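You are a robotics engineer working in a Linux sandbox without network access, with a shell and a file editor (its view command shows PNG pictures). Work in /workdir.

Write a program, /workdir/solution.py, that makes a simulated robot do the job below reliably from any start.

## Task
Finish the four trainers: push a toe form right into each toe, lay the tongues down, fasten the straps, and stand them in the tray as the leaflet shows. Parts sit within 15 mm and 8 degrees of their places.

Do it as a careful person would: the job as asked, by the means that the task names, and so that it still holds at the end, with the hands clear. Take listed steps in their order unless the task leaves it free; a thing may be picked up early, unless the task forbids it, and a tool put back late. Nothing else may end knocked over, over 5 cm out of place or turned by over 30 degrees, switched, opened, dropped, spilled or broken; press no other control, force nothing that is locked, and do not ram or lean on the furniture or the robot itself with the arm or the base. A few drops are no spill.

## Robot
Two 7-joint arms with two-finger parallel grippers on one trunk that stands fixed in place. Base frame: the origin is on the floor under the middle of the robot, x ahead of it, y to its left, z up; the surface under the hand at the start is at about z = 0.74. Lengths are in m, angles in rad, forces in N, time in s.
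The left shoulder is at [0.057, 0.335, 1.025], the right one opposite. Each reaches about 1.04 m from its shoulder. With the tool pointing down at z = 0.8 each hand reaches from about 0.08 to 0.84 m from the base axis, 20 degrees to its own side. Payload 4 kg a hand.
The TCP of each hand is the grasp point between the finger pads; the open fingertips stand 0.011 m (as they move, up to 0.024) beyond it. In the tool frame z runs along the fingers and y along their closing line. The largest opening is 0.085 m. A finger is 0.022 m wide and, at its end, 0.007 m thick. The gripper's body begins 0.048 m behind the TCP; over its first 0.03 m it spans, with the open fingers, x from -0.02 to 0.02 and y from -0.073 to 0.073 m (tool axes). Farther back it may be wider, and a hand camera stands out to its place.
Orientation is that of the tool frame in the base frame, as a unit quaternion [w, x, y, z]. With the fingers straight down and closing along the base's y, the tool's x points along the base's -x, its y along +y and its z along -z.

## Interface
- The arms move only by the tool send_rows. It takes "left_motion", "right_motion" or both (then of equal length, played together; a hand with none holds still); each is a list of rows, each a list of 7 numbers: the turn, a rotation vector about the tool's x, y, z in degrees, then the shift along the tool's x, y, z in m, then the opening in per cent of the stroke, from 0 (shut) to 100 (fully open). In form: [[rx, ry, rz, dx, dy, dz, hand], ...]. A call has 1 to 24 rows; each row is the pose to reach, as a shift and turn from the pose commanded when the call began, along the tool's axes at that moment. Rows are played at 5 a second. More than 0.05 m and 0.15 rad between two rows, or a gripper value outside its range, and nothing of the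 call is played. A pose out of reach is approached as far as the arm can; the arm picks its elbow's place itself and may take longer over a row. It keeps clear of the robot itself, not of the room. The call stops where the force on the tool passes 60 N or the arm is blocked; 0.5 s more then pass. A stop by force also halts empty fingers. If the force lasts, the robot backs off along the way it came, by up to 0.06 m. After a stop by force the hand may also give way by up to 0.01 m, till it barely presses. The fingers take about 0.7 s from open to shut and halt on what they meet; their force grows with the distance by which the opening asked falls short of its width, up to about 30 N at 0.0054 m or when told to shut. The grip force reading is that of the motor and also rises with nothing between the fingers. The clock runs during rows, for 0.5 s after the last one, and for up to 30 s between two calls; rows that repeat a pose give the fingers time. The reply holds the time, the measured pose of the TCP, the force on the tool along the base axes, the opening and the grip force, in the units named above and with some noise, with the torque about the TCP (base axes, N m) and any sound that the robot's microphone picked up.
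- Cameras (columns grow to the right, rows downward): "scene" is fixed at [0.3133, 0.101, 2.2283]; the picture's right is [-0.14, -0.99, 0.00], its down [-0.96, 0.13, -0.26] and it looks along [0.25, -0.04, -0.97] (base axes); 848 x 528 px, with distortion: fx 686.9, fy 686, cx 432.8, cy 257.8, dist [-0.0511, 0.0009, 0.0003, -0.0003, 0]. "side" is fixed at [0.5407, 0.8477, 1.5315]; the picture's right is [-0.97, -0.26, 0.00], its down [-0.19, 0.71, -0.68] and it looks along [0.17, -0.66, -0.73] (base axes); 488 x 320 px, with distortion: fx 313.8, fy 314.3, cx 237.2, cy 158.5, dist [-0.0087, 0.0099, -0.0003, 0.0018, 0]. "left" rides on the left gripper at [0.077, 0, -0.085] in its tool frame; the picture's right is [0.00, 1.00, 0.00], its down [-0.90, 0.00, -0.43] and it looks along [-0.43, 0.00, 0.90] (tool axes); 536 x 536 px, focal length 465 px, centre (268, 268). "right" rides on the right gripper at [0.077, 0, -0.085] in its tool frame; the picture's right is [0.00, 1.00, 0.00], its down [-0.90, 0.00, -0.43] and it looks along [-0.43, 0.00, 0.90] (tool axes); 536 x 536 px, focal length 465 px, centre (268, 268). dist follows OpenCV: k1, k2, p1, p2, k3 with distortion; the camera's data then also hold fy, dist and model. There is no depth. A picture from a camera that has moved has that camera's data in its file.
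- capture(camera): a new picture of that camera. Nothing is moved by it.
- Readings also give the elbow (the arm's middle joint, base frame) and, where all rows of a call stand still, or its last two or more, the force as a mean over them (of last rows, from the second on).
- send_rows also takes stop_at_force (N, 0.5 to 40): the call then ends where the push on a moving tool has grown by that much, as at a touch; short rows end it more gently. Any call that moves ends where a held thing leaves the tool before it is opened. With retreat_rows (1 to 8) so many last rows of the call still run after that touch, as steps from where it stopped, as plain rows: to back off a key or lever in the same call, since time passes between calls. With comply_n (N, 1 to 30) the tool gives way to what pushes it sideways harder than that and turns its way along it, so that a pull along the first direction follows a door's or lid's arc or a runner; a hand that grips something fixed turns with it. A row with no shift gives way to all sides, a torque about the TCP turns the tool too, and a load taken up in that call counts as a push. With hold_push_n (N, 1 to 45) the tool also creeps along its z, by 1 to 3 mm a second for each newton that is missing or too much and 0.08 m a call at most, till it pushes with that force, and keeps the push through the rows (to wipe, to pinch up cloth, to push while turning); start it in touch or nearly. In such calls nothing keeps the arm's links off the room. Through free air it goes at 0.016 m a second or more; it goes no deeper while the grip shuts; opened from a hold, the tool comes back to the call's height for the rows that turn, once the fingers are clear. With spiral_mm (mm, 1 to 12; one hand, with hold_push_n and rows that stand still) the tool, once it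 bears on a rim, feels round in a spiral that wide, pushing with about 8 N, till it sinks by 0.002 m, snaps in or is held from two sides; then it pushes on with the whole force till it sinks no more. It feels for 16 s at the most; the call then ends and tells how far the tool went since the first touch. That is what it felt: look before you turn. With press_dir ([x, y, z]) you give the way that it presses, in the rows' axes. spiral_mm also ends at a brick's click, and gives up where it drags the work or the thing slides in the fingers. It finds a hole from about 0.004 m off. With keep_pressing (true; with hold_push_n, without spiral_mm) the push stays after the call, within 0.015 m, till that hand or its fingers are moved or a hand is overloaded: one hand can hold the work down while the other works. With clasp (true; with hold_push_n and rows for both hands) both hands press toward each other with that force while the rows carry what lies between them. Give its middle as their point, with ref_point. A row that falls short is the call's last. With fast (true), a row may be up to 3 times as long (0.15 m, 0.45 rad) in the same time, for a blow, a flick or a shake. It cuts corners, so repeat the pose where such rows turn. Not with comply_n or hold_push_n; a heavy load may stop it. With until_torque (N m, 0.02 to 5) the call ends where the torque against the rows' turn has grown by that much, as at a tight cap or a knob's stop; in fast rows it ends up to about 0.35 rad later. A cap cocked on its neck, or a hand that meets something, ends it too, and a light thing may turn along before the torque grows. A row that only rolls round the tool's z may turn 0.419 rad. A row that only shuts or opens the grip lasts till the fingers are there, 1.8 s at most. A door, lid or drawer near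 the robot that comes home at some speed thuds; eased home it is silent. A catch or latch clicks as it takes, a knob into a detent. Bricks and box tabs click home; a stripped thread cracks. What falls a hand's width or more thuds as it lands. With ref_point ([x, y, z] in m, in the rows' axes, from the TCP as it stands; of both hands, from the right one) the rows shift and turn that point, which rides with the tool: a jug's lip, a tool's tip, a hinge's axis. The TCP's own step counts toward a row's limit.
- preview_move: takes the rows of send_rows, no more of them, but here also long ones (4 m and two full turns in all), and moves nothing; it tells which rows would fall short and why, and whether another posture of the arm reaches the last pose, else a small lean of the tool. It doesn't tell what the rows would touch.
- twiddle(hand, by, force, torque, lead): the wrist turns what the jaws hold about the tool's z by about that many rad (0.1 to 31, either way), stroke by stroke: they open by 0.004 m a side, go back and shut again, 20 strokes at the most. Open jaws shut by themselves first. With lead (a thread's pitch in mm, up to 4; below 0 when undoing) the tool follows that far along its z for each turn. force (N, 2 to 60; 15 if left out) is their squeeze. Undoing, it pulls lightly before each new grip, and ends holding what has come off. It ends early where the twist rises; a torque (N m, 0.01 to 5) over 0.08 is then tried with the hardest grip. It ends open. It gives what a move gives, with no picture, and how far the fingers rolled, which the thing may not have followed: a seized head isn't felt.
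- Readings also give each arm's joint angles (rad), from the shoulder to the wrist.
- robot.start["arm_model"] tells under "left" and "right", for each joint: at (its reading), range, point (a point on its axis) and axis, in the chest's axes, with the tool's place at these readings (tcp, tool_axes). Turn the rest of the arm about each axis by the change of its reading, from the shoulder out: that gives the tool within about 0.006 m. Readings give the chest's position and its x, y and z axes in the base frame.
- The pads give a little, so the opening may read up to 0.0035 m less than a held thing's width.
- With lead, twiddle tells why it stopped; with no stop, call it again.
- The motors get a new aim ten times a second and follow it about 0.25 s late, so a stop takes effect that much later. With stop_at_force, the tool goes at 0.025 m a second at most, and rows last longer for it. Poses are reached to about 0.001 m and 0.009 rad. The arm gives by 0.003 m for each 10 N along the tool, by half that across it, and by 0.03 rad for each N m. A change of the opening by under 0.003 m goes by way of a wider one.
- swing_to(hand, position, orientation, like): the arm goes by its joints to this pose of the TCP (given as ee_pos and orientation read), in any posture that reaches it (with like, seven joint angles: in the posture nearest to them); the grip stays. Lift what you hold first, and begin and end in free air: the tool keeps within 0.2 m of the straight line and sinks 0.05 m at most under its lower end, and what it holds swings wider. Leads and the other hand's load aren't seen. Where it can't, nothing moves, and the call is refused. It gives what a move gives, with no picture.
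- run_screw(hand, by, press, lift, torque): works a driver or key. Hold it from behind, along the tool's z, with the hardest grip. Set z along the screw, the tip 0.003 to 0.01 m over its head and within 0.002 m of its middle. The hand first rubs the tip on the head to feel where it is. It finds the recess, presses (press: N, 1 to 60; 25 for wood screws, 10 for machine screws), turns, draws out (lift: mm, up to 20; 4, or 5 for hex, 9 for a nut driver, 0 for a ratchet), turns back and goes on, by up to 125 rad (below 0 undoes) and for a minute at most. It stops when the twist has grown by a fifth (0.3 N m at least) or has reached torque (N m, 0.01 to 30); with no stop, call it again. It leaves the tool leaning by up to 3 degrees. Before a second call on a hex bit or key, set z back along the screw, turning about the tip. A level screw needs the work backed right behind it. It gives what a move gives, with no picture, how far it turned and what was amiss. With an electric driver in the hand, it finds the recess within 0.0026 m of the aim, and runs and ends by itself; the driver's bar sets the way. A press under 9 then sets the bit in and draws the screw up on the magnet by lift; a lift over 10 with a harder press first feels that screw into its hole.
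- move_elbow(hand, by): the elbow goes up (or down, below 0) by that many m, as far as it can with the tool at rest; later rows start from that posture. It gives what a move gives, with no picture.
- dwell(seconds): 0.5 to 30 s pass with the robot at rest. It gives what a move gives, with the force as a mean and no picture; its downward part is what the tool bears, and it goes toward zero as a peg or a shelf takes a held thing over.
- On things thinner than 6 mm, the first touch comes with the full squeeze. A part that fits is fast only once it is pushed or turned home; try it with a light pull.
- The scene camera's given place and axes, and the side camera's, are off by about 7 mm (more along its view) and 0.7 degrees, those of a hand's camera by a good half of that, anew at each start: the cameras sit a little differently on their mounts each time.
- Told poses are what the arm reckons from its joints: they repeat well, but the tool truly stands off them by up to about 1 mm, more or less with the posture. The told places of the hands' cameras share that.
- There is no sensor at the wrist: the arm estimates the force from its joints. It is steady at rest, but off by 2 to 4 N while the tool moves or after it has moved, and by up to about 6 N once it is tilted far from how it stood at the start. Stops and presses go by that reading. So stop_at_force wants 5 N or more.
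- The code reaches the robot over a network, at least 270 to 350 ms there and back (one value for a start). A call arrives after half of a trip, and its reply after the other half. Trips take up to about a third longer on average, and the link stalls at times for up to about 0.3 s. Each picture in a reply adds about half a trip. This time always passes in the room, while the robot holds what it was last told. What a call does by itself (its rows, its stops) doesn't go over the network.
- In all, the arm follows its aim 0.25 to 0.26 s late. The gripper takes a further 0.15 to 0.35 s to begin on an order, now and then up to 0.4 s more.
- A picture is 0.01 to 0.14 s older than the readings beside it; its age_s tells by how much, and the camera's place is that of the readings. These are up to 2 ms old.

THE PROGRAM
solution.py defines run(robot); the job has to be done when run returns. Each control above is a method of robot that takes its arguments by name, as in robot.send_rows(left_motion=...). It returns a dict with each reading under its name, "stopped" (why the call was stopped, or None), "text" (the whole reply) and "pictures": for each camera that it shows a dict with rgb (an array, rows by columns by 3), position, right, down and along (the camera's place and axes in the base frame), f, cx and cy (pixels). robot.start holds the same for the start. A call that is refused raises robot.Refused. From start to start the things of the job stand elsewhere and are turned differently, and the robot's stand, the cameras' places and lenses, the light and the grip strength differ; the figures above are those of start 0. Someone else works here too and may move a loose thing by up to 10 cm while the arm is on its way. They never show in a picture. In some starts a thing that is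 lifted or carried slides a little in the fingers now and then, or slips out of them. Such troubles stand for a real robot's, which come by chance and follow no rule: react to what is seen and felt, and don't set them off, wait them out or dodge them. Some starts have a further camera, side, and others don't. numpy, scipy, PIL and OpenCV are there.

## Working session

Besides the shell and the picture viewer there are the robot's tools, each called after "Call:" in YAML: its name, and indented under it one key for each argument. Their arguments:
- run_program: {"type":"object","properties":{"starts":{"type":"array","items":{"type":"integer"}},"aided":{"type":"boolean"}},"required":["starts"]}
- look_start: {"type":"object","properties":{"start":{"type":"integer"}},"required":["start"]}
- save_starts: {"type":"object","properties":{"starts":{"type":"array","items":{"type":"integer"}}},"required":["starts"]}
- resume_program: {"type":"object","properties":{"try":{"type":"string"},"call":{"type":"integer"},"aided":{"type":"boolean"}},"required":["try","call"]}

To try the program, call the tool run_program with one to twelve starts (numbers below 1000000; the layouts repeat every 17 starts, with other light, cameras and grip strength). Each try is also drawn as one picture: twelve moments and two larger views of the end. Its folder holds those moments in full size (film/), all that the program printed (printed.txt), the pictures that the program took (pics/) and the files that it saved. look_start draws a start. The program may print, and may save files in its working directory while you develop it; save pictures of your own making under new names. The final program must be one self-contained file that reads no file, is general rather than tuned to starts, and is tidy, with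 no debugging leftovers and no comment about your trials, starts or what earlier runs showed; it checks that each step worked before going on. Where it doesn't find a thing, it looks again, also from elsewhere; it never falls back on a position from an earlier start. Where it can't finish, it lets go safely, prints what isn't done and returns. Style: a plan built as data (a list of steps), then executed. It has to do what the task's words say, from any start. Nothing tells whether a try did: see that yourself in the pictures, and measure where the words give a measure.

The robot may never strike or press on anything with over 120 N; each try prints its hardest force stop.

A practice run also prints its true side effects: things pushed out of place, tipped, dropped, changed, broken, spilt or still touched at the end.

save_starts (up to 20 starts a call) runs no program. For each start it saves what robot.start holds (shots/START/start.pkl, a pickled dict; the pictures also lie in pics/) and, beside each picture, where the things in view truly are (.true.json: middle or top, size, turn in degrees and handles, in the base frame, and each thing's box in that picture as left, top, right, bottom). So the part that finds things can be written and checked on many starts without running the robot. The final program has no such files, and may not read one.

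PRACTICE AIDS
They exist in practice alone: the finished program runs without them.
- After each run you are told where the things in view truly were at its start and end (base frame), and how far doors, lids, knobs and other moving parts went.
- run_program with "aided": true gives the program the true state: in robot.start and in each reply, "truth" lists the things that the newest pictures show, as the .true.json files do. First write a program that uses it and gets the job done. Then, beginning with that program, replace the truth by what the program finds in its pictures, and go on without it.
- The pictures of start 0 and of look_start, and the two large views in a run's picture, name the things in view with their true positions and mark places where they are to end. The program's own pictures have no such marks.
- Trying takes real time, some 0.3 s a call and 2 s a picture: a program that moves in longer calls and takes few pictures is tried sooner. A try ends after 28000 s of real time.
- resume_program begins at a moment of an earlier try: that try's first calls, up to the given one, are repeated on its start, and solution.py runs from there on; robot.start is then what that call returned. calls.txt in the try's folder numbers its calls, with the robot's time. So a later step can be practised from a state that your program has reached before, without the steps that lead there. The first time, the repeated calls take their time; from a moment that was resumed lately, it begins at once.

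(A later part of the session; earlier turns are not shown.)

```bash
cd /workdir && cat src/4_*.py src/5_*.py
```

```text
# -------------------------------------------------------------------------------------- arms

class Arm:
    """Kinematics of one arm. Joint angles are in radians, a row for each of several postures."""

    def __init__(self, start, side):
        model = start["arm_model"][side]
        chest = pose(start["chest position"], np.array(start["chest axes"]).T)
        self.at, (self.low, self.high) = np.array(model["at"]), np.array(model["range"]).T
        self.points = carry(chest, model["point"])
        self.axes = np.array(model["axis"]) @ chest[:3, :3].T
        self.axes /= np.linalg.norm(self.axes, axis=1, keepdims=True)
        self.tool = chest @ pose(model["tcp"], np.array(model["tool_axes"]).T)
        self.screws = np.zeros((7, 4, 4))
        self.screws[:, :3, :3] = np.cross(np.eye(3), self.axes[:, None])
        self.screws[:, :3, 3] = np.cross(self.points, self.axes)
        (self.upright,), (joints,), (axes,) = self.forward(np.zeros((1, 7)))
        self.senses = np.sign(axes[range(7), [2, 1, 2, 1, 2, 1, 2]])
        self.shoulder = np.r_[joints[0, :2], joints[1, 2]]
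        self.upper, self.fore, self.wrist = np.diff([*joints[[1, 3, 5], 2], self.upright[2, 3]])
        self.reach = self.upper + self.fore - 0.007

    def forward(self, angles):
        change = (angles - self.at)[..., None, None]
        links = (np.eye(4) + np.sin(change) * self.screws
                 + (1 - np.cos(change)) * (self.screws @ self.screws))
        frames = np.stack(list(itertools.accumulate(links.swapaxes(0, 1), np.matmul)), 1)
        joints = (frames[..., :3, :3] @ self.points[..., None])[..., 0] + frames[..., :3, 3]
        axes = (frames[..., :3, :3] @ self.axes[..., None])[..., 0]
        return frames[:, -1] @ self.tool, joints, axes

    def toward(self, angles, goal, rounds):
        """Least change of the joints that brings the tool to a pose, and what is still amiss."""
        for _ in range(rounds):
            tool, joints, axes = self.forward(angles)
            error = np.hstack([goal[:3, 3] - tool[:, :3, 3],
                               0.15 * np.cross(tool[:, :3, :3], goal[None, :3, :3], axis=1).sum(2)])
            slopes = np.dstack([np.cross(axes, tool[:, None, :3, 3] - joints), 0.3 * axes])
            gram = slopes.swapaxes(1, 2) @ slopes + 5e-5 * np.eye(6)
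            change = (slopes @ np.linalg.solve(gram, error[..., None]))[..., 0]
            change /= np.maximum(1, np.abs(change).max(1, keepdims=True) / 0.2)
            angles = np.clip(angles + change, self.low, self.high)
        return angles, np.linalg.norm(error, axis=1)

    def wrist_offset(self, tool):
        return tool[:3, 3] - self.wrist * tool[:3, 2] - self.shoulder

    def reaches(self, tool):
        return 0.30 < np.linalg.norm(self.wrist_offset(tool)) <= self.reach

    def drawn_in(self, tool, spare=0.002):
        """The pose, moved level toward the shoulder if it is out of reach."""
        offset = self.wrist_offset(tool)
        most = math.sqrt(max((self.reach - spare) ** 2 - offset[2] ** 2, 0))
        return shifted(tool, *offset[:2] * min(0, most / np.linalg.norm(offset[:2]) - 1))

    def bearing(self, place):
        return math.degrees(math.atan2(place[1] - self.shoulder[1], place[0] - self.shoulder[0]))

    def postures(self, tool):
        """Postures for a pose, with the elbow swung to several places and the wrist either way."""
        offset = self.wrist_offset(tool)
        distance = np.linalg.norm(offset)
        ahead = offset / distance
        aside = np.cross((0, 0, 1), ahead) / np.linalg.norm(ahead[:2])
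        along = (self.upper ** 2 - self.fore ** 2 + distance ** 2) / (2 * distance)
        out = math.sqrt(max(self.upper ** 2 - along ** 2, 1e-4))

        def point_at(frame, direction, sign=None):
            x, y, z = frame.T @ direction
            sign = sign or math.copysign(1, x)
            twist, bend = math.atan2(sign * y, sign * x), sign * math.atan2(math.hypot(x, y), z)
            return [twist, bend], frame @ Rotation.from_euler("ZY", (twist, bend)).as_matrix()

        seeds = []
        for swing, sign in itertools.product(np.radians([0, 12, -12, 25, -25, 45, -45]), (1, -1)):
            elbow = along * ahead + out * (math.cos(swing) * np.cross(ahead, aside)
                                           + math.sin(swing) * aside)
            shoulder_angles, frame = point_at(np.eye(3), elbow)
            elbow_angles, frame = point_at(frame, offset - elbow, 1)
            wrist_angles, frame = point_at(frame, tool[:3, 2], sign)
            spin = math.radians(heading(frame.T @ tool[:3, :3] @ self.upright[:3, :3].T))
            seeds.append(self.senses * (shoulder_angles + elbow_angles + wrist_angles + [spin]))
        angles, error = self.toward(np.clip(seeds, self.low, self.high), tool, 8)
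        return angles[error < 0.0005]

    def follow(self, angles, path):
        """Joint angles (posture, step, joint) along a path, for the postures that can keep to it."""
        trail, worst = [angles], np.zeros(len(angles))
        for goal in path:
            angles, error = self.toward(angles, goal, 4)
            trail.append(angles)
            worst = np.maximum(worst, error)
        return np.stack(trail, 1)[worst < 0.001]


class Hand:
    """One arm with its gripper and camera, as the robot's controls drive them."""

    def __init__(self, robot, side):
        self.robot, self.side, self.arm = robot, side, Arm(robot.start, side)
        self.mount = CAMERA_MOUNT
        self.rest = pose(self.arm.shoulder + (0.38, 0, 0.07), aim(pitch=10))
        self.load = self.grip = None  # the held thing, posed in the tool frame, and how it is held
        self.trail = []  # the poses passed since the fingers last took hold
        self.read(robot.start)
        self.asked_pose, self.asked_gap = self.pose, self.gap

    def read(self, reply):
        w, x, y, z = reply[f"{self.side}_orientation"]
        self.pose = pose(reply[f"{self.side}_ee_pos"], Rotation.from_quat((x, y, z, w)).as_matrix())
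        self.gap = float(np.clip(reply[f"{self.side}_finger_gap"], 0, FULL_GAP))
        self.angles = np.array(reply[f"{self.side}_joint angles"])

    def move(self, goals, step=0.03, touch=None):
        """Go through the poses. False if the tool was stopped, as by a touch of that force."""
        path = subdivided(self.asked_pose, goals, step, min(7.5, 600 * step))
        options = {"stop_at_force": touch} if touch else {}
        while path:
            part, path = path[:24], path[24:]
            rows = [np.r_[Rotation.from_matrix(change[:3, :3]).as_rotvec(degrees=True),
                          change[:3, 3], 100 * self.asked_gap / FULL_GAP].tolist()
                    for change in inverse(self.asked_pose) @ np.array(part)]
            reply = self.robot.send_rows(**{f"{self.side}_motion": rows}, **options)
            self.read(reply)
            if not reply["stopped"] and "out of reach" not in reply["text"]:
                self.asked_pose = part[-1]
                self.trail += part
                continue
            distances = [math.dist(self.pose[:3, 3], tool[:3, 3]) for tool in part]
            self.asked_pose = self.pose
            self.trail += part[:np.argmin(distances)]
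            if "left the tool" in str(reply["stopped"]) and not self.load:
                path = subdivided(self.pose, part[np.argmin(distances):] + path, step)
            elif reply["stopped"] or distances[-1] > 0.003:
                return False
        return True

    def must_move(self, goals, step=0.03, touch=None):
        if not self.move(goals, step, touch):
            raise Setback(f"the {self.side} hand was stopped on its way")

    def set_gap(self, gap, halt=0.0):
        """Ask for an opening and wait for the fingers to get there, or to the width of a halt."""
        gap = min(gap, FULL_GAP)
        if abs(gap - self.asked_gap) > 0.001:
            self.asked_gap = gap
            self.move([self.asked_pose] * 2)
            if abs(self.gap - max(gap, halt)) > 0.004:
                self.move([self.asked_pose] * 3)

    def swing(self, goal, posture):
        x, y, z, w = Rotation.from_matrix(goal[:3, :3]).as_quat().tolist()
        try:
            reply = self.robot.swing_to(hand=self.side, position=goal[:3, 3].tolist(),
                                        orientation=[w, x, y, z], like=posture.tolist())
        except self.robot.Refused:
            return False
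        self.read(reply)
        self.asked_pose = self.pose if reply["stopped"] else goal
        return not reply["stopped"]

    def capture(self):
        return self.robot.capture(camera=self.side)["pictures"][self.side]

    def picture(self):
        return Picture(self.capture(), self.mount, self.gap)

    def take(self, thing, grip):
        self.set_gap(grip.width - grip.squeeze, grip.width)
        self.load, self.grip = replace(thing, pose=inverse(grip.tool)), grip
        self.trail = [self.asked_pose]

    def feels_something(self):
        return self.gap > self.asked_gap + 0.0008

    def feel_hold(self):
        if not self.feels_something() or abs(self.gap - self.grip.width) > 0.005 + self.grip.width / 10:
            raise Setback(f"the {self.side} hand has no proper hold")

    def held(self):
        """The held thing where it is now, in a list that is empty if there is none."""
        return [replace(self.load, pose=self.pose @ self.load.pose)] if self.load else []


# ---------------------------------------------------------------------------------- planning

SAFE_Z = TABLE_Z + 0.215
WALL_GAP = 0.012  # beyond the table's sides everything counts as wall
LEAST_ROOM = 0.002
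AMPLE_ROOM = 0.012
STRAP_GIVE = mm(0, 0, 0, 4, 0, 0)  # the hand's sides may brush the strap of the shoe they work on


@dataclass
class Leg:
    goals: list
    gap: float
    work: Thing = None  # what the fingers, but not the rest of the hand, may touch
    load: Thing = None  # what is carried clear of everything, posed in the tool frame


@dataclass
class Motion:
    cost: float
    hand: Hand
    legs: list
    purpose: object = None
    entry: np.ndarray = None
    posture: np.ndarray = None

    def resembles(self, other):
        difference = np.abs(self.legs[0].goals[0] - other.legs[0].goals[0])
        return difference[:3, :3].max() < 0.1 and difference[:3, 3].max() < 0.012


@lru_cache(maxsize=None)
def hand_shape(gap):
    boxes = hand_boxes(gap)
    outline = corners(boxes).reshape(-1, 3)
    return np.float32(boxes), np.vstack([outline, outline * (1, -1, 1)])


def distance_to_boxes(tools, boxes, cloud):
    local = np.float32((cloud - tools[:, None, :3, 3]) @ tools[:, :3, :3]).reshape(-1, 3)
    local[:, 1] = np.abs(local[:, 1])
    low, high = boxes[:, ::2], boxes[:, 1::2]
    near = local[np.all((local > low.min(0) - AMPLE_ROOM) & (local < high.max(0) + AMPLE_ROOM), 1)]
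    outside = np.maximum(0, np.maximum(low - near[:, None], near[:, None] - high))
    return math.sqrt((outside ** 2).sum(2).min(initial=AMPLE_ROOM ** 2))


def over(hand, tool, height):
    return hand.arm.drawn_in(shifted(tool, z=height))


def cheapest(motions):
    return min((motion for motion in motions if motion and math.isfinite(motion.cost)),
               key=lambda motion: motion.cost, default=None)


class Planner:
    """Chooses among motions, given the things that they have to keep clear of."""

    def __init__(self, table, things, fruitless):
        self.front, self.right, self.left = table.front, table.right - WALL_GAP, table.left + WALL_GAP
        self.fruitless = fruitless
        self.cloud = np.vstack([np.zeros((1, 3))] + [thing.cloud() for thing in things])
        self.tree = cKDTree(self.cloud)

    def wall_room(self, points):
        return min(points[..., 1].min() - self.right, self.left - points[..., 1].max())

    def room_for(self, points):
        nearest = self.tree.query(points.reshape(-1, 3), distance_upper_bound=0.02)[0].min()
        return min(nearest - 0.003, self.wall_room(points), AMPLE_ROOM)

    def room(self, tools, leg):
        tools = np.array(tools)
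        boxes, outline = hand_shape(leg.gap)

        def swept(points):
            return points @ tools[:, :3, :3].swapaxes(1, 2) + tools[:, None, :3, 3]

        points = swept(outline)
        low, high = points.min((0, 1)) - AMPLE_ROOM, points.max((0, 1)) + AMPLE_ROOM
        if points[..., 2].min() < TABLE_Z + 0.001 or self.wall_room(points) < LEAST_ROOM:
            return 0
        if leg.work and distance_to_boxes(tools, boxes[3:] - STRAP_GIVE, leg.work.cloud()) == 0:
            return 0
        near = self.cloud[np.all((self.cloud > low) & (self.cloud < high), 1)]
        room = min(self.wall_room(points), distance_to_boxes(tools, boxes, near))
        if leg.load and room >= LEAST_ROOM:
            room = min(room, self.room_for(swept(leg.load.cloud()[::2])))
        return room

    def raised(self, hand, tool, leg):
        """The pose, lifted over everything on the table and kept well off the walls."""
        points = carry(tool, np.vstack([hand_shape(leg.gap)[1]]
                                       + ([leg.load.cloud()] if leg.load else [])))
        aside = (max(0, self.right + 0.03 - points[:, 1].min())
                 + min(0, self.left - 0.03 - points[:, 1].max()))
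        rise = max(0, SAFE_Z - points[:, 2].min())
        return hand.arm.drawn_in(shifted(tool, 0, aside, rise), 0.012)

    def strain(self, arm, trails):
        """How unwelcome each trail of joint angles is; infinite where the arm would not fit."""
        joints = arm.forward(trails.reshape(-1, 7))[1].reshape(*trails.shape, 3)
        ys = joints[:, :, [3, 5], 1]
        wall = np.minimum(ys - self.right, self.left - ys).min((1, 2)) - 0.058
        slack = np.minimum(trails - arm.low, arm.high - trails).min(1)
        fastest = np.abs(np.diff(trails, axis=1)).max((1, 2), initial=0)
        cost = (4 * (np.maximum(0, 0.45 - slack) ** 2).sum(1) + 3 * ramp(wall, 0.04, 0) ** 2
                + 10 * np.maximum(0, fastest - 0.25)
                + (trails ** 2).mean(1) @ (0.03, 0, 0.1, 0, 0.15, 0, 0.03))
        fits = (wall > 0) & (slack.min(1) > 0.06) & (joints[:, :, 3, 2].min(1) > SAFE_Z + 0.05)
        return np.where(fits, cost, np.inf)

    def posture_for(self, hand, entry, path):
        """The best posture in which to begin a path, with its cost."""
        trails = hand.arm.follow(hand.arm.postures(entry), path)
        if not len(trails):
            return math.inf, None
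        costs = self.strain(hand.arm, trails)
        choice = (costs + 0.02 * ((trails[:, 0] - hand.angles) ** 2).sum(1)).argmin()
        return costs[choice], trails[choice, 0]

    def swing_is_clear(self, hand, posture):
        """Whether the joints can turn evenly to a posture, even if the tool sags on the way."""
        trail = np.linspace(hand.angles, posture, 32)[1:]
        tools = hand.arm.forward(trail)[0]
        tools[:, 2, 3] -= 0.025
        return (self.room(tools, Leg([], hand.gap)) > LEAST_ROOM
                and np.isfinite(self.strain(hand.arm, trail[None, 5:])[0]))

    def rough_cost(self, motion):
        """The cost as far as the given poses alone tell it."""
        arm = motion.hand.arm
        if (not all(arm.reaches(goal) for leg in motion.legs for goal in leg.goals)
                or any(map(motion.resembles, self.fruitless))):
            return math.inf
        return motion.cost + self.crowding((leg.goals, leg) for leg in motion.legs)

    def crowding(self, stretches):
        least = AMPLE_ROOM
        for tools, leg in stretches:
            least = min(least, self.room(tools, leg))
            if least < LEAST_ROOM:
                return math.inf
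        return 3 * ramp(least, AMPLE_ROOM, LEAST_ROOM) ** 2

    def complete(self, motion):
        """The motion with its way in from above, a last leg back up, its posture and full cost."""
        hand, first, last = motion.hand, motion.legs[0], motion.legs[-1]
        entry = self.raised(hand, first.goals[0], first)
        legs = motion.legs + [replace(last, goals=[self.raised(hand, last.goals[-1], last)])]
        starts = [entry] + [leg.goals[-1] for leg in legs]
        cost = motion.cost + self.crowding((subdivided(start, leg.goals, 0.012, 5), leg)
                                           for start, leg in zip(starts, legs))
        if math.isinf(cost):
            return replace(motion, cost=cost)
        path = subdivided(entry, [goal for leg in legs for goal in leg.goals], 0.03)
        strain, posture = self.posture_for(hand, entry, path)
        return replace(motion, cost=cost + strain, legs=legs, entry=entry, posture=posture)

    def least_rise(self, hand, tool, leg):
        """By how much a pose has to be lifted to be well clear of the table and the things on it."""
        def room_at(rise):
            return self.room([shifted(over(hand, tool, rise), z=-0.006)], leg)

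        least = max(0, TABLE_Z + 0.025 - carry(tool, leg.load.cloud())[:, 2].min())
        enough = room_at(0.25)
        return next((rise for rise in np.arange(least, 0.25, 0.016) if room_at(rise) >= enough), 0.25)

    def low_ways(self, hand, start, goal, leg):
        """Ways, straight and bowed, that go no higher than the things under them demand."""
        line = [start, *subdivided(start, [shifted(goal, z=start[2, 3] - goal[2, 3])], 0.03, 7.4)]
        shares = np.linspace(0, 1, len(line))
        along_x, along_y = (goal - start)[:2, 3]
        outward = np.array([along_y, -along_x]) * math.copysign(1, along_y)
        for bow in (0, 0.14, 0.28):
            track = [shifted(tool, *outward * 4 * bow * share * (1 - share))
                     for tool, share in zip(line, shares)]
            rises = [self.least_rise(hand, tool, leg) for tool in track[1:-1]]
            rises = np.r_[0, rises, goal[2, 3] - start[2, 3]]
            behind, ahead = np.maximum.accumulate(rises), np.maximum.accumulate(rises[::-1])[::-1]
            rises = np.minimum(np.r_[behind[1:], behind[-1]], np.r_[ahead[0], ahead[:-1]])
            way = subdivided(start, [*map(partial(over, hand), track, rises), goal], 0.04)
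            if self.room(subdivided(way[0], way, 0.02), leg) >= LEAST_ROOM:
                yield way

    def peril(self, way, load):
        """What a fall on the way would cost: more from higher up and nearer the table's edge."""
        x, _, z = (np.array(way) @ load.pose)[:, :3, 3].T
        return float(((z - TABLE_Z) * (1.5 + 3 * ramp(x - self.front, 0.25, 0.05))).sum())

    def linked(self, pick, then):
        """Two complete motions as one, in one posture and joined by the least perilous way."""
        hand, arrival = pick.hand, then.legs[0]
        ways = self.low_ways(hand, pick.legs[-2].goals[-1], arrival.goals[0], arrival)
        for way in sorted(ways, key=partial(self.peril, load=arrival.load)):
            legs = [*pick.legs[:-1], replace(arrival, goals=way), *then.legs]
            path = subdivided(pick.entry, [goal for leg in legs for goal in leg.goals], 0.04)
            strain, posture = self.posture_for(hand, pick.entry, path)
            if math.isfinite(strain):
                cost = pick.cost + then.cost + strain + self.peril(way, arrival.load)
                return Motion(cost, hand, legs, (pick.purpose, then.purpose), pick.entry, posture)
        return None

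    def ranked(self, motions):
        """The feasible motions, roughly the cheapest first; each is worked out only when due."""
        queue = [(motion.cost, number, 0, motion) for number, motion in enumerate(motions)]
        heapq.heapify(queue)
        while queue:
            cost, number, stage, motion = heapq.heappop(queue)
            if stage == 2:
                yield motion
                continue
            if stage == 0:
                cost = self.rough_cost(motion)
            else:
                motion = self.complete(motion)
                cost = motion.cost - 0.3
            if math.isfinite(cost):
                heapq.heappush(queue, (cost, number, stage + 1, motion))

    def best(self, motions):
        return next(self.ranked(motions), None)
```

```bash
cd /workdir && cat src/6_*.py src/7_*.py src/9_*.py
```

```text
# --------------------------------------------------------------------- families of motions

@dataclass
class Grip:
    cost: float
    tool: np.ndarray  # in the thing's frame
    opening: float
    width: float
    squeeze: float  # by how much less than that width the fingers are asked for


def fingertips(place, rotation, gap=0.0):
    """The tool pose that has its fingertips at a place given in millimetres."""
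    return pose(mm(*place) - finger_reach(gap) * rotation[:, 2], rotation)


def waist_grip(cost, x, pitch, roll=0, spin=0):
    """A form's sides are parallel only round its middle; the pads' lowest corners go to x."""
    rotation = aim(0, pitch, roll, spin)
    corner = 11 * rotation[:, 0] * -np.sign(round(rotation[2, 0], 3))
    lower = 0.00045 * abs(roll)
    tool = fingertips((x, 0, 1000 * (WAIST_HEIGHT - lower)) - corner, rotation, WAIST)
    return Grip(cost, tool, 0.064, WAIST + lower / 2, 0.003 + lower / 2)


# Only a form that is held from behind can be led nose first into a shoe.
LEAD_GRIPS = [waist_grip((50 - pitch) / 30, 5, pitch) for pitch in (50, 45, 40)]
CARRY_GRIPS = [waist_grip((roll / 6) ** 2 + (pitch / 45) ** 2 + abs(x - 4) / 10, x, pitch, roll, spin)
               for x in (4, -2, 10) for pitch in range(-60, 61, 10) for spin in (0, 180)
               for roll in (0, 4, -4, 8, -8)]
SHOE_GRIPS = [Grip(((pitch - 5) / 20) ** 2, fingertips((-32, 0, 53), aim(0, pitch, 0, spin), 0.085),
                   0.085, 0.073, 0.073)
              for pitch in range(-35, 36, 5) for spin in (0, 180)]
COLLAR_GRIPS = [Grip(2 + (pitch / 25) ** 2,
                     fingertips((-52, 25 * side, 64), aim(10 * side, pitch, 0, spin), 0.008),
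                     0.028, 0.008, 0.008)
                for side in (1, -1) for pitch in range(-30, 41, 10) for spin in (0, 180)]


def motion(cost, hand, legs, purpose=None):
    """A candidate motion; it costs more the farther the camera is turned round to the robot."""
    tool = legs[0].goals[-1]
    twist = wrapped(heading(tool) - hand.arm.bearing(tool[:3, 3]))
    return Motion(cost + (twist / 150) ** 2, hand, legs, purpose)


def looks(hand, spot, height, table, yaws=None):
    """Camera poses that show a spot from that height over the table, steeply if possible."""
    for slant, yaw in itertools.product((8, 16, 24, 32, 40), yaws or (0, hand.arm.bearing(spot))):
        rotation = aim(yaw, 25.5 + slant)
        back = turn("z", yaw)[:, 0] * (TABLE_Z + height - spot[2]) * math.tan(math.radians(slant))
        x, y = spot[:2] - back[:2]
        camera = (x, np.clip(y, table.right + 0.1, table.left - 0.1), TABLE_Z + height)
        tool = pose(camera - rotation @ CAMERA_MOUNT[:3, 3], rotation)
        yield Motion(slant / 10 + abs(yaw) / 60, hand, [Leg([tool], FULL_GAP)])


def label_looks(hand, tray, distance):
    spot = carry(tray.pose, (-TRAY_HALF[0], 0, 0.01))
    for slant, yaw in itertools.product((35, 28), (0, 20, -20, 35, -35)):
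        rotation = aim(heading(tray.pose) + yaw, slant + 14)
        camera = spot - aim(heading(tray.pose) + yaw, slant)[:, 2] * (distance + 0.1)
        tool = pose(camera - rotation @ CAMERA_MOUNT[:3, 3], rotation)
        yield Motion((35 - slant) / 10 + abs(yaw) / 40, hand, [Leg([tool], FULL_GAP)])


def picks(hand, form, grips):
    for grip in grips:
        tool = form.pose @ grip.tool
        if hand.arm.reaches(tool):
            yield motion(grip.cost, hand, [Leg([over(hand, tool, 0.05)], grip.opening, form),
                                           Leg([tool], grip.opening, form),
                                           Leg([over(hand, tool, 0.025)], grip.width)], grip)


def set_downs(hand, grip, spot):
    tool, load = spot @ grip.tool, Form(inverse(grip.tool))
    if hand.arm.reaches(tool):
        yield motion(0, hand, [Leg([over(hand, tool, 0.025)], grip.width, load=load),
                               Leg([over(hand, tool, 0.012), tool], grip.width),
                               Leg([tool, over(hand, tool, 0.05)], grip.opening)], spot)


def slides(start):
    """How a form can be pushed about: (spot and direction of the push, the poses it passes)."""
    rim = [(-57, 0, 0), (51, 0, 180)] + [
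        (x, side * y, -side * way) for side in (1, -1) for x, y, way in
        ((-44, 18, 78), (-28, 22, 85), (0, 26, 90), (24, 24, 98), (34, 21, 108))]
    for (x, y, way), count in itertools.product(rim, (3, 5, 7, 9)):
        push = turn("z", way)[:, 0]
        swing = (x * push[1] - y * push[0]) / FORM_SPREAD ** 2
        advance = 10 / (1 + (FORM_SPREAD * swing) ** 2)
        stride = level(*mm(*push[:2]) * advance, math.degrees(swing * advance))
        yield level(*mm(x, y), way), list(itertools.accumulate([start] + [stride] * count, np.matmul))


def run_up(tool, way, points):
    """How far the shut fingers can go that way before they meet one of the points."""
    boxes = hand_boxes(0)[:4]
    boxes[:, 2] = -boxes[:, 3]
    local = np.repeat(carry(inverse(tool), points), 2, axis=1)
    crossings = (local[:, None] - boxes) / np.repeat(way @ tool[:3, :3] + 1e-9, 2)
    enter, leave = np.sort(crossings.reshape(-1, 3, 2)).T
    return enter.max(0)[enter.max(0) < leave.min(0)].min(initial=math.inf)


def nudges(hand, spot, trail):
    """Shut fingers push or draw a form by a spot, so that it passes through the trail of poses."""
    bearing = hand.arm.bearing(trail[0][:3, 3])
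    tips = (4, 18) if spot[0, 3] < -0.02 else (4,)
    for pitch, yaw, tip in itertools.product((14, 20, 26, 32, 38, 45, 54), (0, 25, -25), tips):
        rotation = aim(bearing + yaw, pitch)
        place = mm(0, 0, tip + 11 * math.sin(math.radians(pitch)))

        def at(frame, standoff=0.0):
            tool, way = fingertips(1000 * carry(frame @ spot, place), rotation), (frame @ spot)[:3, 0]
            return shifted(tool, *way * (min(run_up(tool, way, Form(frame).cloud()), 0) - standoff))

        if hand.arm.reaches(begin := at(trail[0], 0.008)) and hand.arm.reaches(at(trail[-1])):
            end = at(trail[-1], 0.008)
            yield motion((pitch / 40) ** 4 + abs(yaw) / 80 + tip / 20 + 120 * max(spot[0, 3], 0), hand,
                         [Leg([over(hand, begin, 0.05)], 0), Leg([begin], 0),
                          Leg([at(frame) for frame in trail[1::2]], 0),
                          Leg([end, over(hand, end, 0.05)], 0)], trail[-1])


def fork_leg(shoe, gap, *points):
    return Leg([shoe.pose @ fingertips((x, 0, z), aim(pitch=pitch), FORK) for x, z, pitch in points],
               gap, shoe)


def fork_legs(shoe):
    """Round the tail of a form that is lodged between the collars, down with it, and away."""
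    return [fork_leg(shoe, WAIST + 0.013, (-47.5, 116, 4)),
            fork_leg(shoe, FORK, (-41, 102, 4), (-39, 89, 8), (-36, 85, 12)),
            fork_leg(shoe, FORK + 0.010, (-50, 125, 8))]


def form_easings(hand, shoe):
    yield motion(0, hand, fork_legs(shoe))


def form_tippings(hand, shoe):
    """Pinch the tail of a form that stands bolt upright in a shoe and tip it back."""
    yield motion(0, hand, [fork_leg(shoe, 0.046, (2, 160, 0), (2, 122, 0)),
                           fork_leg(shoe, 0.022, (-20, 119, 0), (-45, 108, 0)),
                           fork_leg(shoe, 0.050, (-52, 135, 0))])


def insertions(hand, shoe, grip=LEAD_GRIPS[0]):
    """Lodge a form nose first between the collars, then ease it through."""
    def rim_at(*points):
        return [shoe.pose @ pose(mm(x, 0, z), turn("y", dip)) @ pose(mm(7, 0, -2.5)) @ grip.tool
                for x, z, dip in points]

    yield motion(0, hand, [Leg(rim_at((-50, 165, 58)), WAIST, shoe, Form(inverse(grip.tool))),
                           Leg(rim_at((-48, 128, 58)), WAIST, shoe),
                           Leg(rim_at((-30, 95, 58), (-30.5, 92.5, 52), (-34, 92.5, 46)), WAIST, shoe),
                           *fork_legs(shoe)], grip)


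def strokes(hand, shoe, after, cost, lead, stroke, leave, gaps=(0, 0)):
    """Fingers come in, feel their way on a shoe and go on briskly; points are (x, y, z, rotation)."""
    def leg(points, gap, work):
        return Leg([shoe.pose @ fingertips(point[:3], point[3], gaps[0]) for point in points],
                   gap, work)

    return motion(cost, hand, [leg(lead, gaps[0], shoe), leg(stroke, gaps[0], after),
                               leg(leave, gaps[1], after)])


def heel_strokes(hand, shoe):
    """One finger of the open hand slips down between heel and form and edges the form on."""
    for spin, pitch in itertools.product((90, -90), (0, 6)):
        def pad_at(*points):
            return [(x - 500 * FULL_GAP, 0, z - 500 * FULL_GAP * math.radians(pitch),
                     aim(0, pitch, 0, spin)) for x, z in points]

        yield strokes(hand, shoe, shoe, pitch / 3, pad_at((-83, 122)),
                      pad_at((-83, 77), (-94, 74), (-94, 63), (-84, 60), (-70, 52), (-44, 52)),
                      pad_at((-50, 55), (-50, 125)), (FULL_GAP, FULL_GAP))


def form_pushes(hand, shoe, seat=Seat(50)):
    """Shut fingers meet a form's tail high up, steer it to the middle and push it on."""
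    meeting, aside = -22 - min(seat.shortfall, 52), np.clip(1.3 * seat.skew, -7, 7)
    behind = np.clip(meeting - 6, -79, -45)
    if seat.standing:
        behind, feel, push = -48, [(-48, 0, 52)], (-45, 0, 50)
    elif seat.shortfall > 38:
        feel, push = [(behind, 0, 84), (behind + 12, aside / 2, 79)], (-38, aside / 2, 58)
    else:
        feel, push = [(behind, 0, 52), (meeting, aside, 50)], (-8, 0, 50)
    leave = [push] * 3 + [(push[0] - 14, 0, push[2] + 2), (push[0] - 20, 0, 125)]
    for pitch in (0, 6, -6, 12):
        yield strokes(hand, shoe, shoe, abs(pitch) / 6,
                      *([(*point, aim(pitch=pitch)) for point in points]
                        for points in ([(behind, 0, 135)], feel, leave)))


def form_presses(hand, shoe, seat=Seat(20)):
    """The fingers open between heel and form, and so press it home with a firmer push."""
    middle = np.clip(-22 - seat.shortfall, -66, -41)
    for spin, pitch in itertools.product((90, -90), (0, 6)):
        lean, behind = aim(0, pitch, 0, spin), min(middle, -55)
        yield strokes(hand, shoe, shoe, pitch / 3, [(behind, 0, 122, lean)],
                      [(behind, 0, 55, lean), (middle, 0, 55, lean)], [(middle, 0, 125, lean)],
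                      (0, 0.052))


def tongue_strokes(hand, shoe):
    for pitch, roll in itertools.product((10, 0, 20, 30), (0, 12, -12)):
        lean = aim(0, pitch, roll)
        path = [(62, 128), (35, 128), (15, 124), (0, 118), (-10, 112), (-14, 106), (-14, 100)]
        yield strokes(hand, shoe, replace(shoe, tongue_down=True),
                      abs(pitch - 10) / 10 + abs(roll) / 8, [(62, 0, 165, lean)],
                      [(x, 0, z, lean) for x, z in path], [(-8, 0, 150, lean)])


def strap_strokes(hand, shoe):
    for pitch, roll in itertools.product((5, -5, 15, 25), (0, 12, 24, 34, -12)):
        def at(y, z, share):
            return 5, shoe.side * y, z, aim(0, pitch, shoe.side * roll * share)

        lean = max(roll, 0)
        path = [(100 - lean / 4, 157 + lean / 3, 1), (75 - lean / 4, 148 + lean / 4, 0.8),
                (55, 135, 0.5), (40, 122, 0.2), (28, 112, 0), (20, 105, 0), (18, 100, 0), (18, 87, 0)]
        yield strokes(hand, shoe, replace(shoe, strapped=True),
                      abs(pitch - 5) / 10 + (roll / 20) ** 2, [at(path[0][0], 195, 1)],
                      [at(*point) for point in path], [at(18, 140, 0)])


def shoe_moves(hand, shoe, goal, grips, heights):
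    """Grip a shoe, take it at one of the heights to a goal, turning either way, and let go."""
    shortest = wrapped(heading(goal) - heading(shoe.pose))
    swings = [shortest] + ([shortest - math.copysign(360, shortest)] if abs(shortest) > 100 else [])
    for grip, height, swing in itertools.product(grips, heights, swings):
        begin, end = shoe.pose @ grip.tool, goal @ grip.tool
        if not (hand.arm.reaches(begin) and hand.arm.reaches(end)):
            continue
        shares = np.linspace(0, 1, 2 + int(abs(swing) / 20))
        way = [hand.arm.drawn_in(level(*(shoe.pose + share * (goal - shoe.pose))[:2, 3],
                                       heading(shoe.pose) + share * swing, TABLE_Z + height)
                                 @ grip.tool) for share in shares]
        clear = min(height, 0.035)
        load = replace(shoe, pose=inverse(grip.tool))
        yield motion(grip.cost + 10 * height + abs(swing) / 360, hand,
                     [Leg([over(hand, begin, 0.06)], grip.opening, shoe),
                      Leg([begin], grip.opening, shoe),
                      Leg([shifted(begin, z=clear), way[0]], grip.width),
                      Leg(way[1:], grip.width, load=load),
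                      Leg([shifted(end, z=clear), end], grip.width),
                      Leg([end, over(hand, end, 0.06)], grip.opening, replace(shoe, pose=goal))],
                     (grip, goal))


# ------------------------------------------------------------------- what is on the table

# The leaflet's order of the bays, from the left as seen from the heel side.
BAY_ORDER = [("blue", -1), ("blue", 1), ("green", -1), ("green", 1)]
LEAST_LIKENESS = {Shoe: 0.57, Form: 0.70, Tray: 0.72}


class Bench:
    """Where the things are believed to be. Forms that are in a shoe or a hand are not listed."""

    def __init__(self):
        self.table = self.tray = self.leaflet = None
        self.shoes, self.forms = [], []
        self.missing = set()  # things that were not where they were last seen
        self.fruitless = []  # motions that did not do their work in the present step

    def things(self, *but):
        return [thing for thing in (*self.shoes, *self.forms, self.tray, self.leaflet)
                if thing and thing not in but and thing not in self.missing]

    def loose(self, *but):
        return self.things(self.tray, self.leaflet, *but)

    def planner(self, *but):
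        return Planner(self.table, self.things(*but), self.fruitless)

    def discover(self, pictures):
        """Add what these pictures show and is not known yet. True once everything is found."""
        self.table = find_table(pictures)
        for picture in pictures:
            known = {(shoe.colour, shoe.side) for shoe in self.shoes}
            for shoe in find_shoes(picture, [Shoe(None, *kind) for kind in BAY_ORDER], self.shoes):
                if (shoe.colour, shoe.side) not in known:
                    known.add((shoe.colour, shoe.side))
                    self.shoes.append(shoe)
        self.tray = self.tray or find_tray(pictures, self.shoes)
        for picture in pictures:
            self.forms += [form for form in find_forms(picture, self.tray, self.loose())
                           if self.table.bears(form.pose[None, :2, 3])]
        if self.tray:
            self.leaflet = find_leaflet(pictures, self.table, self.things(self.leaflet))
        return len(self.shoes) == len(BAY_ORDER) <= len(self.forms) and bool(self.tray)

    def track(self, picture, subject):
        """Return the things that a picture shows; its subject and what has moved get new poses."""
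        seen = []
        for thing in (*self.loose(), self.tray):
            mask, is_tray = picture.besides(self.loose(thing)), thing is self.tray
            if picture.in_view(thing, mask | is_tray) < (0.88 if is_tray else 0.6):
                continue
            fitted = fit(thing, [(picture, mask)], 0.032 if is_tray else 0.004)[1]
            if likeness(fitted, picture, mask) < LEAST_LIKENESS[type(thing)]:
                self.missing.add(thing)
                continue
            distance, angle = apart(fitted.pose, thing.pose)
            if thing is subject or distance > 0.007 or angle > 5:
                thing.pose = fitted.pose
            self.missing.discard(thing)
            seen.append(thing)
        return seen + self.rediscover(picture)

    def rediscover(self, picture):
        seen = []
        for thing in filter(self.missing.__contains__, (*self.shoes, *self.forms, self.tray)):
            others = self.loose()
            if isinstance(thing, Shoe):
                found = find_shoes(picture, [thing], others)
            elif isinstance(thing, Form):
                found = find_forms(picture, self.tray, others)
            else:
                found = list(filter(None, [find_tray([picture], others)]))
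                found += [Tray(tray.pose @ level(0, 0, 180)) for tray in found]
            if found:
                thing.pose = min(found, key=lambda new: np.dot(apart(new.pose, thing.pose),
                                                               (1, 0.001))).pose
                self.missing.discard(thing)
                seen.append(thing)
        return seen


# ---------------------------------------------------------------------------------- the plan

@dataclass
class Step:
    words: str
    shoe: Shoe
    act: object
    is_done: object


def make_plan(worker):
    """The task's steps in its order, each for all the shoes, and a last look at every shoe."""
    shoes = sorted(worker.bench.shoes, key=lambda shoe: -shoe.pose[1, 3])

    def stretch(shoe):
        hand = min(worker.hands, key=lambda hand: math.dist(hand.arm.shoulder, shoe.pose[:3, 3]))
        return math.dist(hand.arm.shoulder, worker.bay_of(shoe)[:3, 3])

    stages = [("toe form in the {}", shoes, worker.fill, lambda shoe: shoe.filled),
              ("tongue of the {} down", shoes, worker.lay_tongue, lambda shoe: shoe.tongue_down),
              ("strap of the {} fastened", shoes, worker.fasten_strap, lambda shoe: shoe.strapped),
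              ("{} in its bay", sorted(shoes, key=stretch, reverse=True), worker.put_in_tray,
               worker.stands_in_bay)]
    work = [Step(words.format(shoe), shoe, act, is_done)
            for words, order, act, is_done in stages for shoe in order]
    last_checks = [step for shoe in shoes for step in work[len(shoes):] if step.shoe is shoe]
    return work + last_checks


def carry_out(worker, step, rounds=12):
    """Look, act and look again till the step is seen to be done."""
    worker.bench.fruitless.clear()
    for left in range(rounds, -1, -1):
        try:
            worker.inspect(step.shoe)
            if step.is_done(step.shoe):
                return True
            if left:
                step.act(step.shoe)
        except Setback as setback:
            print(f"{step.words}: {setback}")
            worker.recover()
    return False


def run(robot):
    worker = Worker(robot)
    try:
        worker.survey()
        given_up = set()
        for step in make_plan(worker):
            if step.shoe not in given_up and not carry_out(worker, step):
                given_up.add(step.shoe)
                print(f"not done: {step.words}, and what comes after it for that trainer")
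    except Setback as setback:
        print(f"not done: the whole job, since {setback}")
    for hand in worker.hands:
        with suppress(Setback):
            worker.retire(hand)
```

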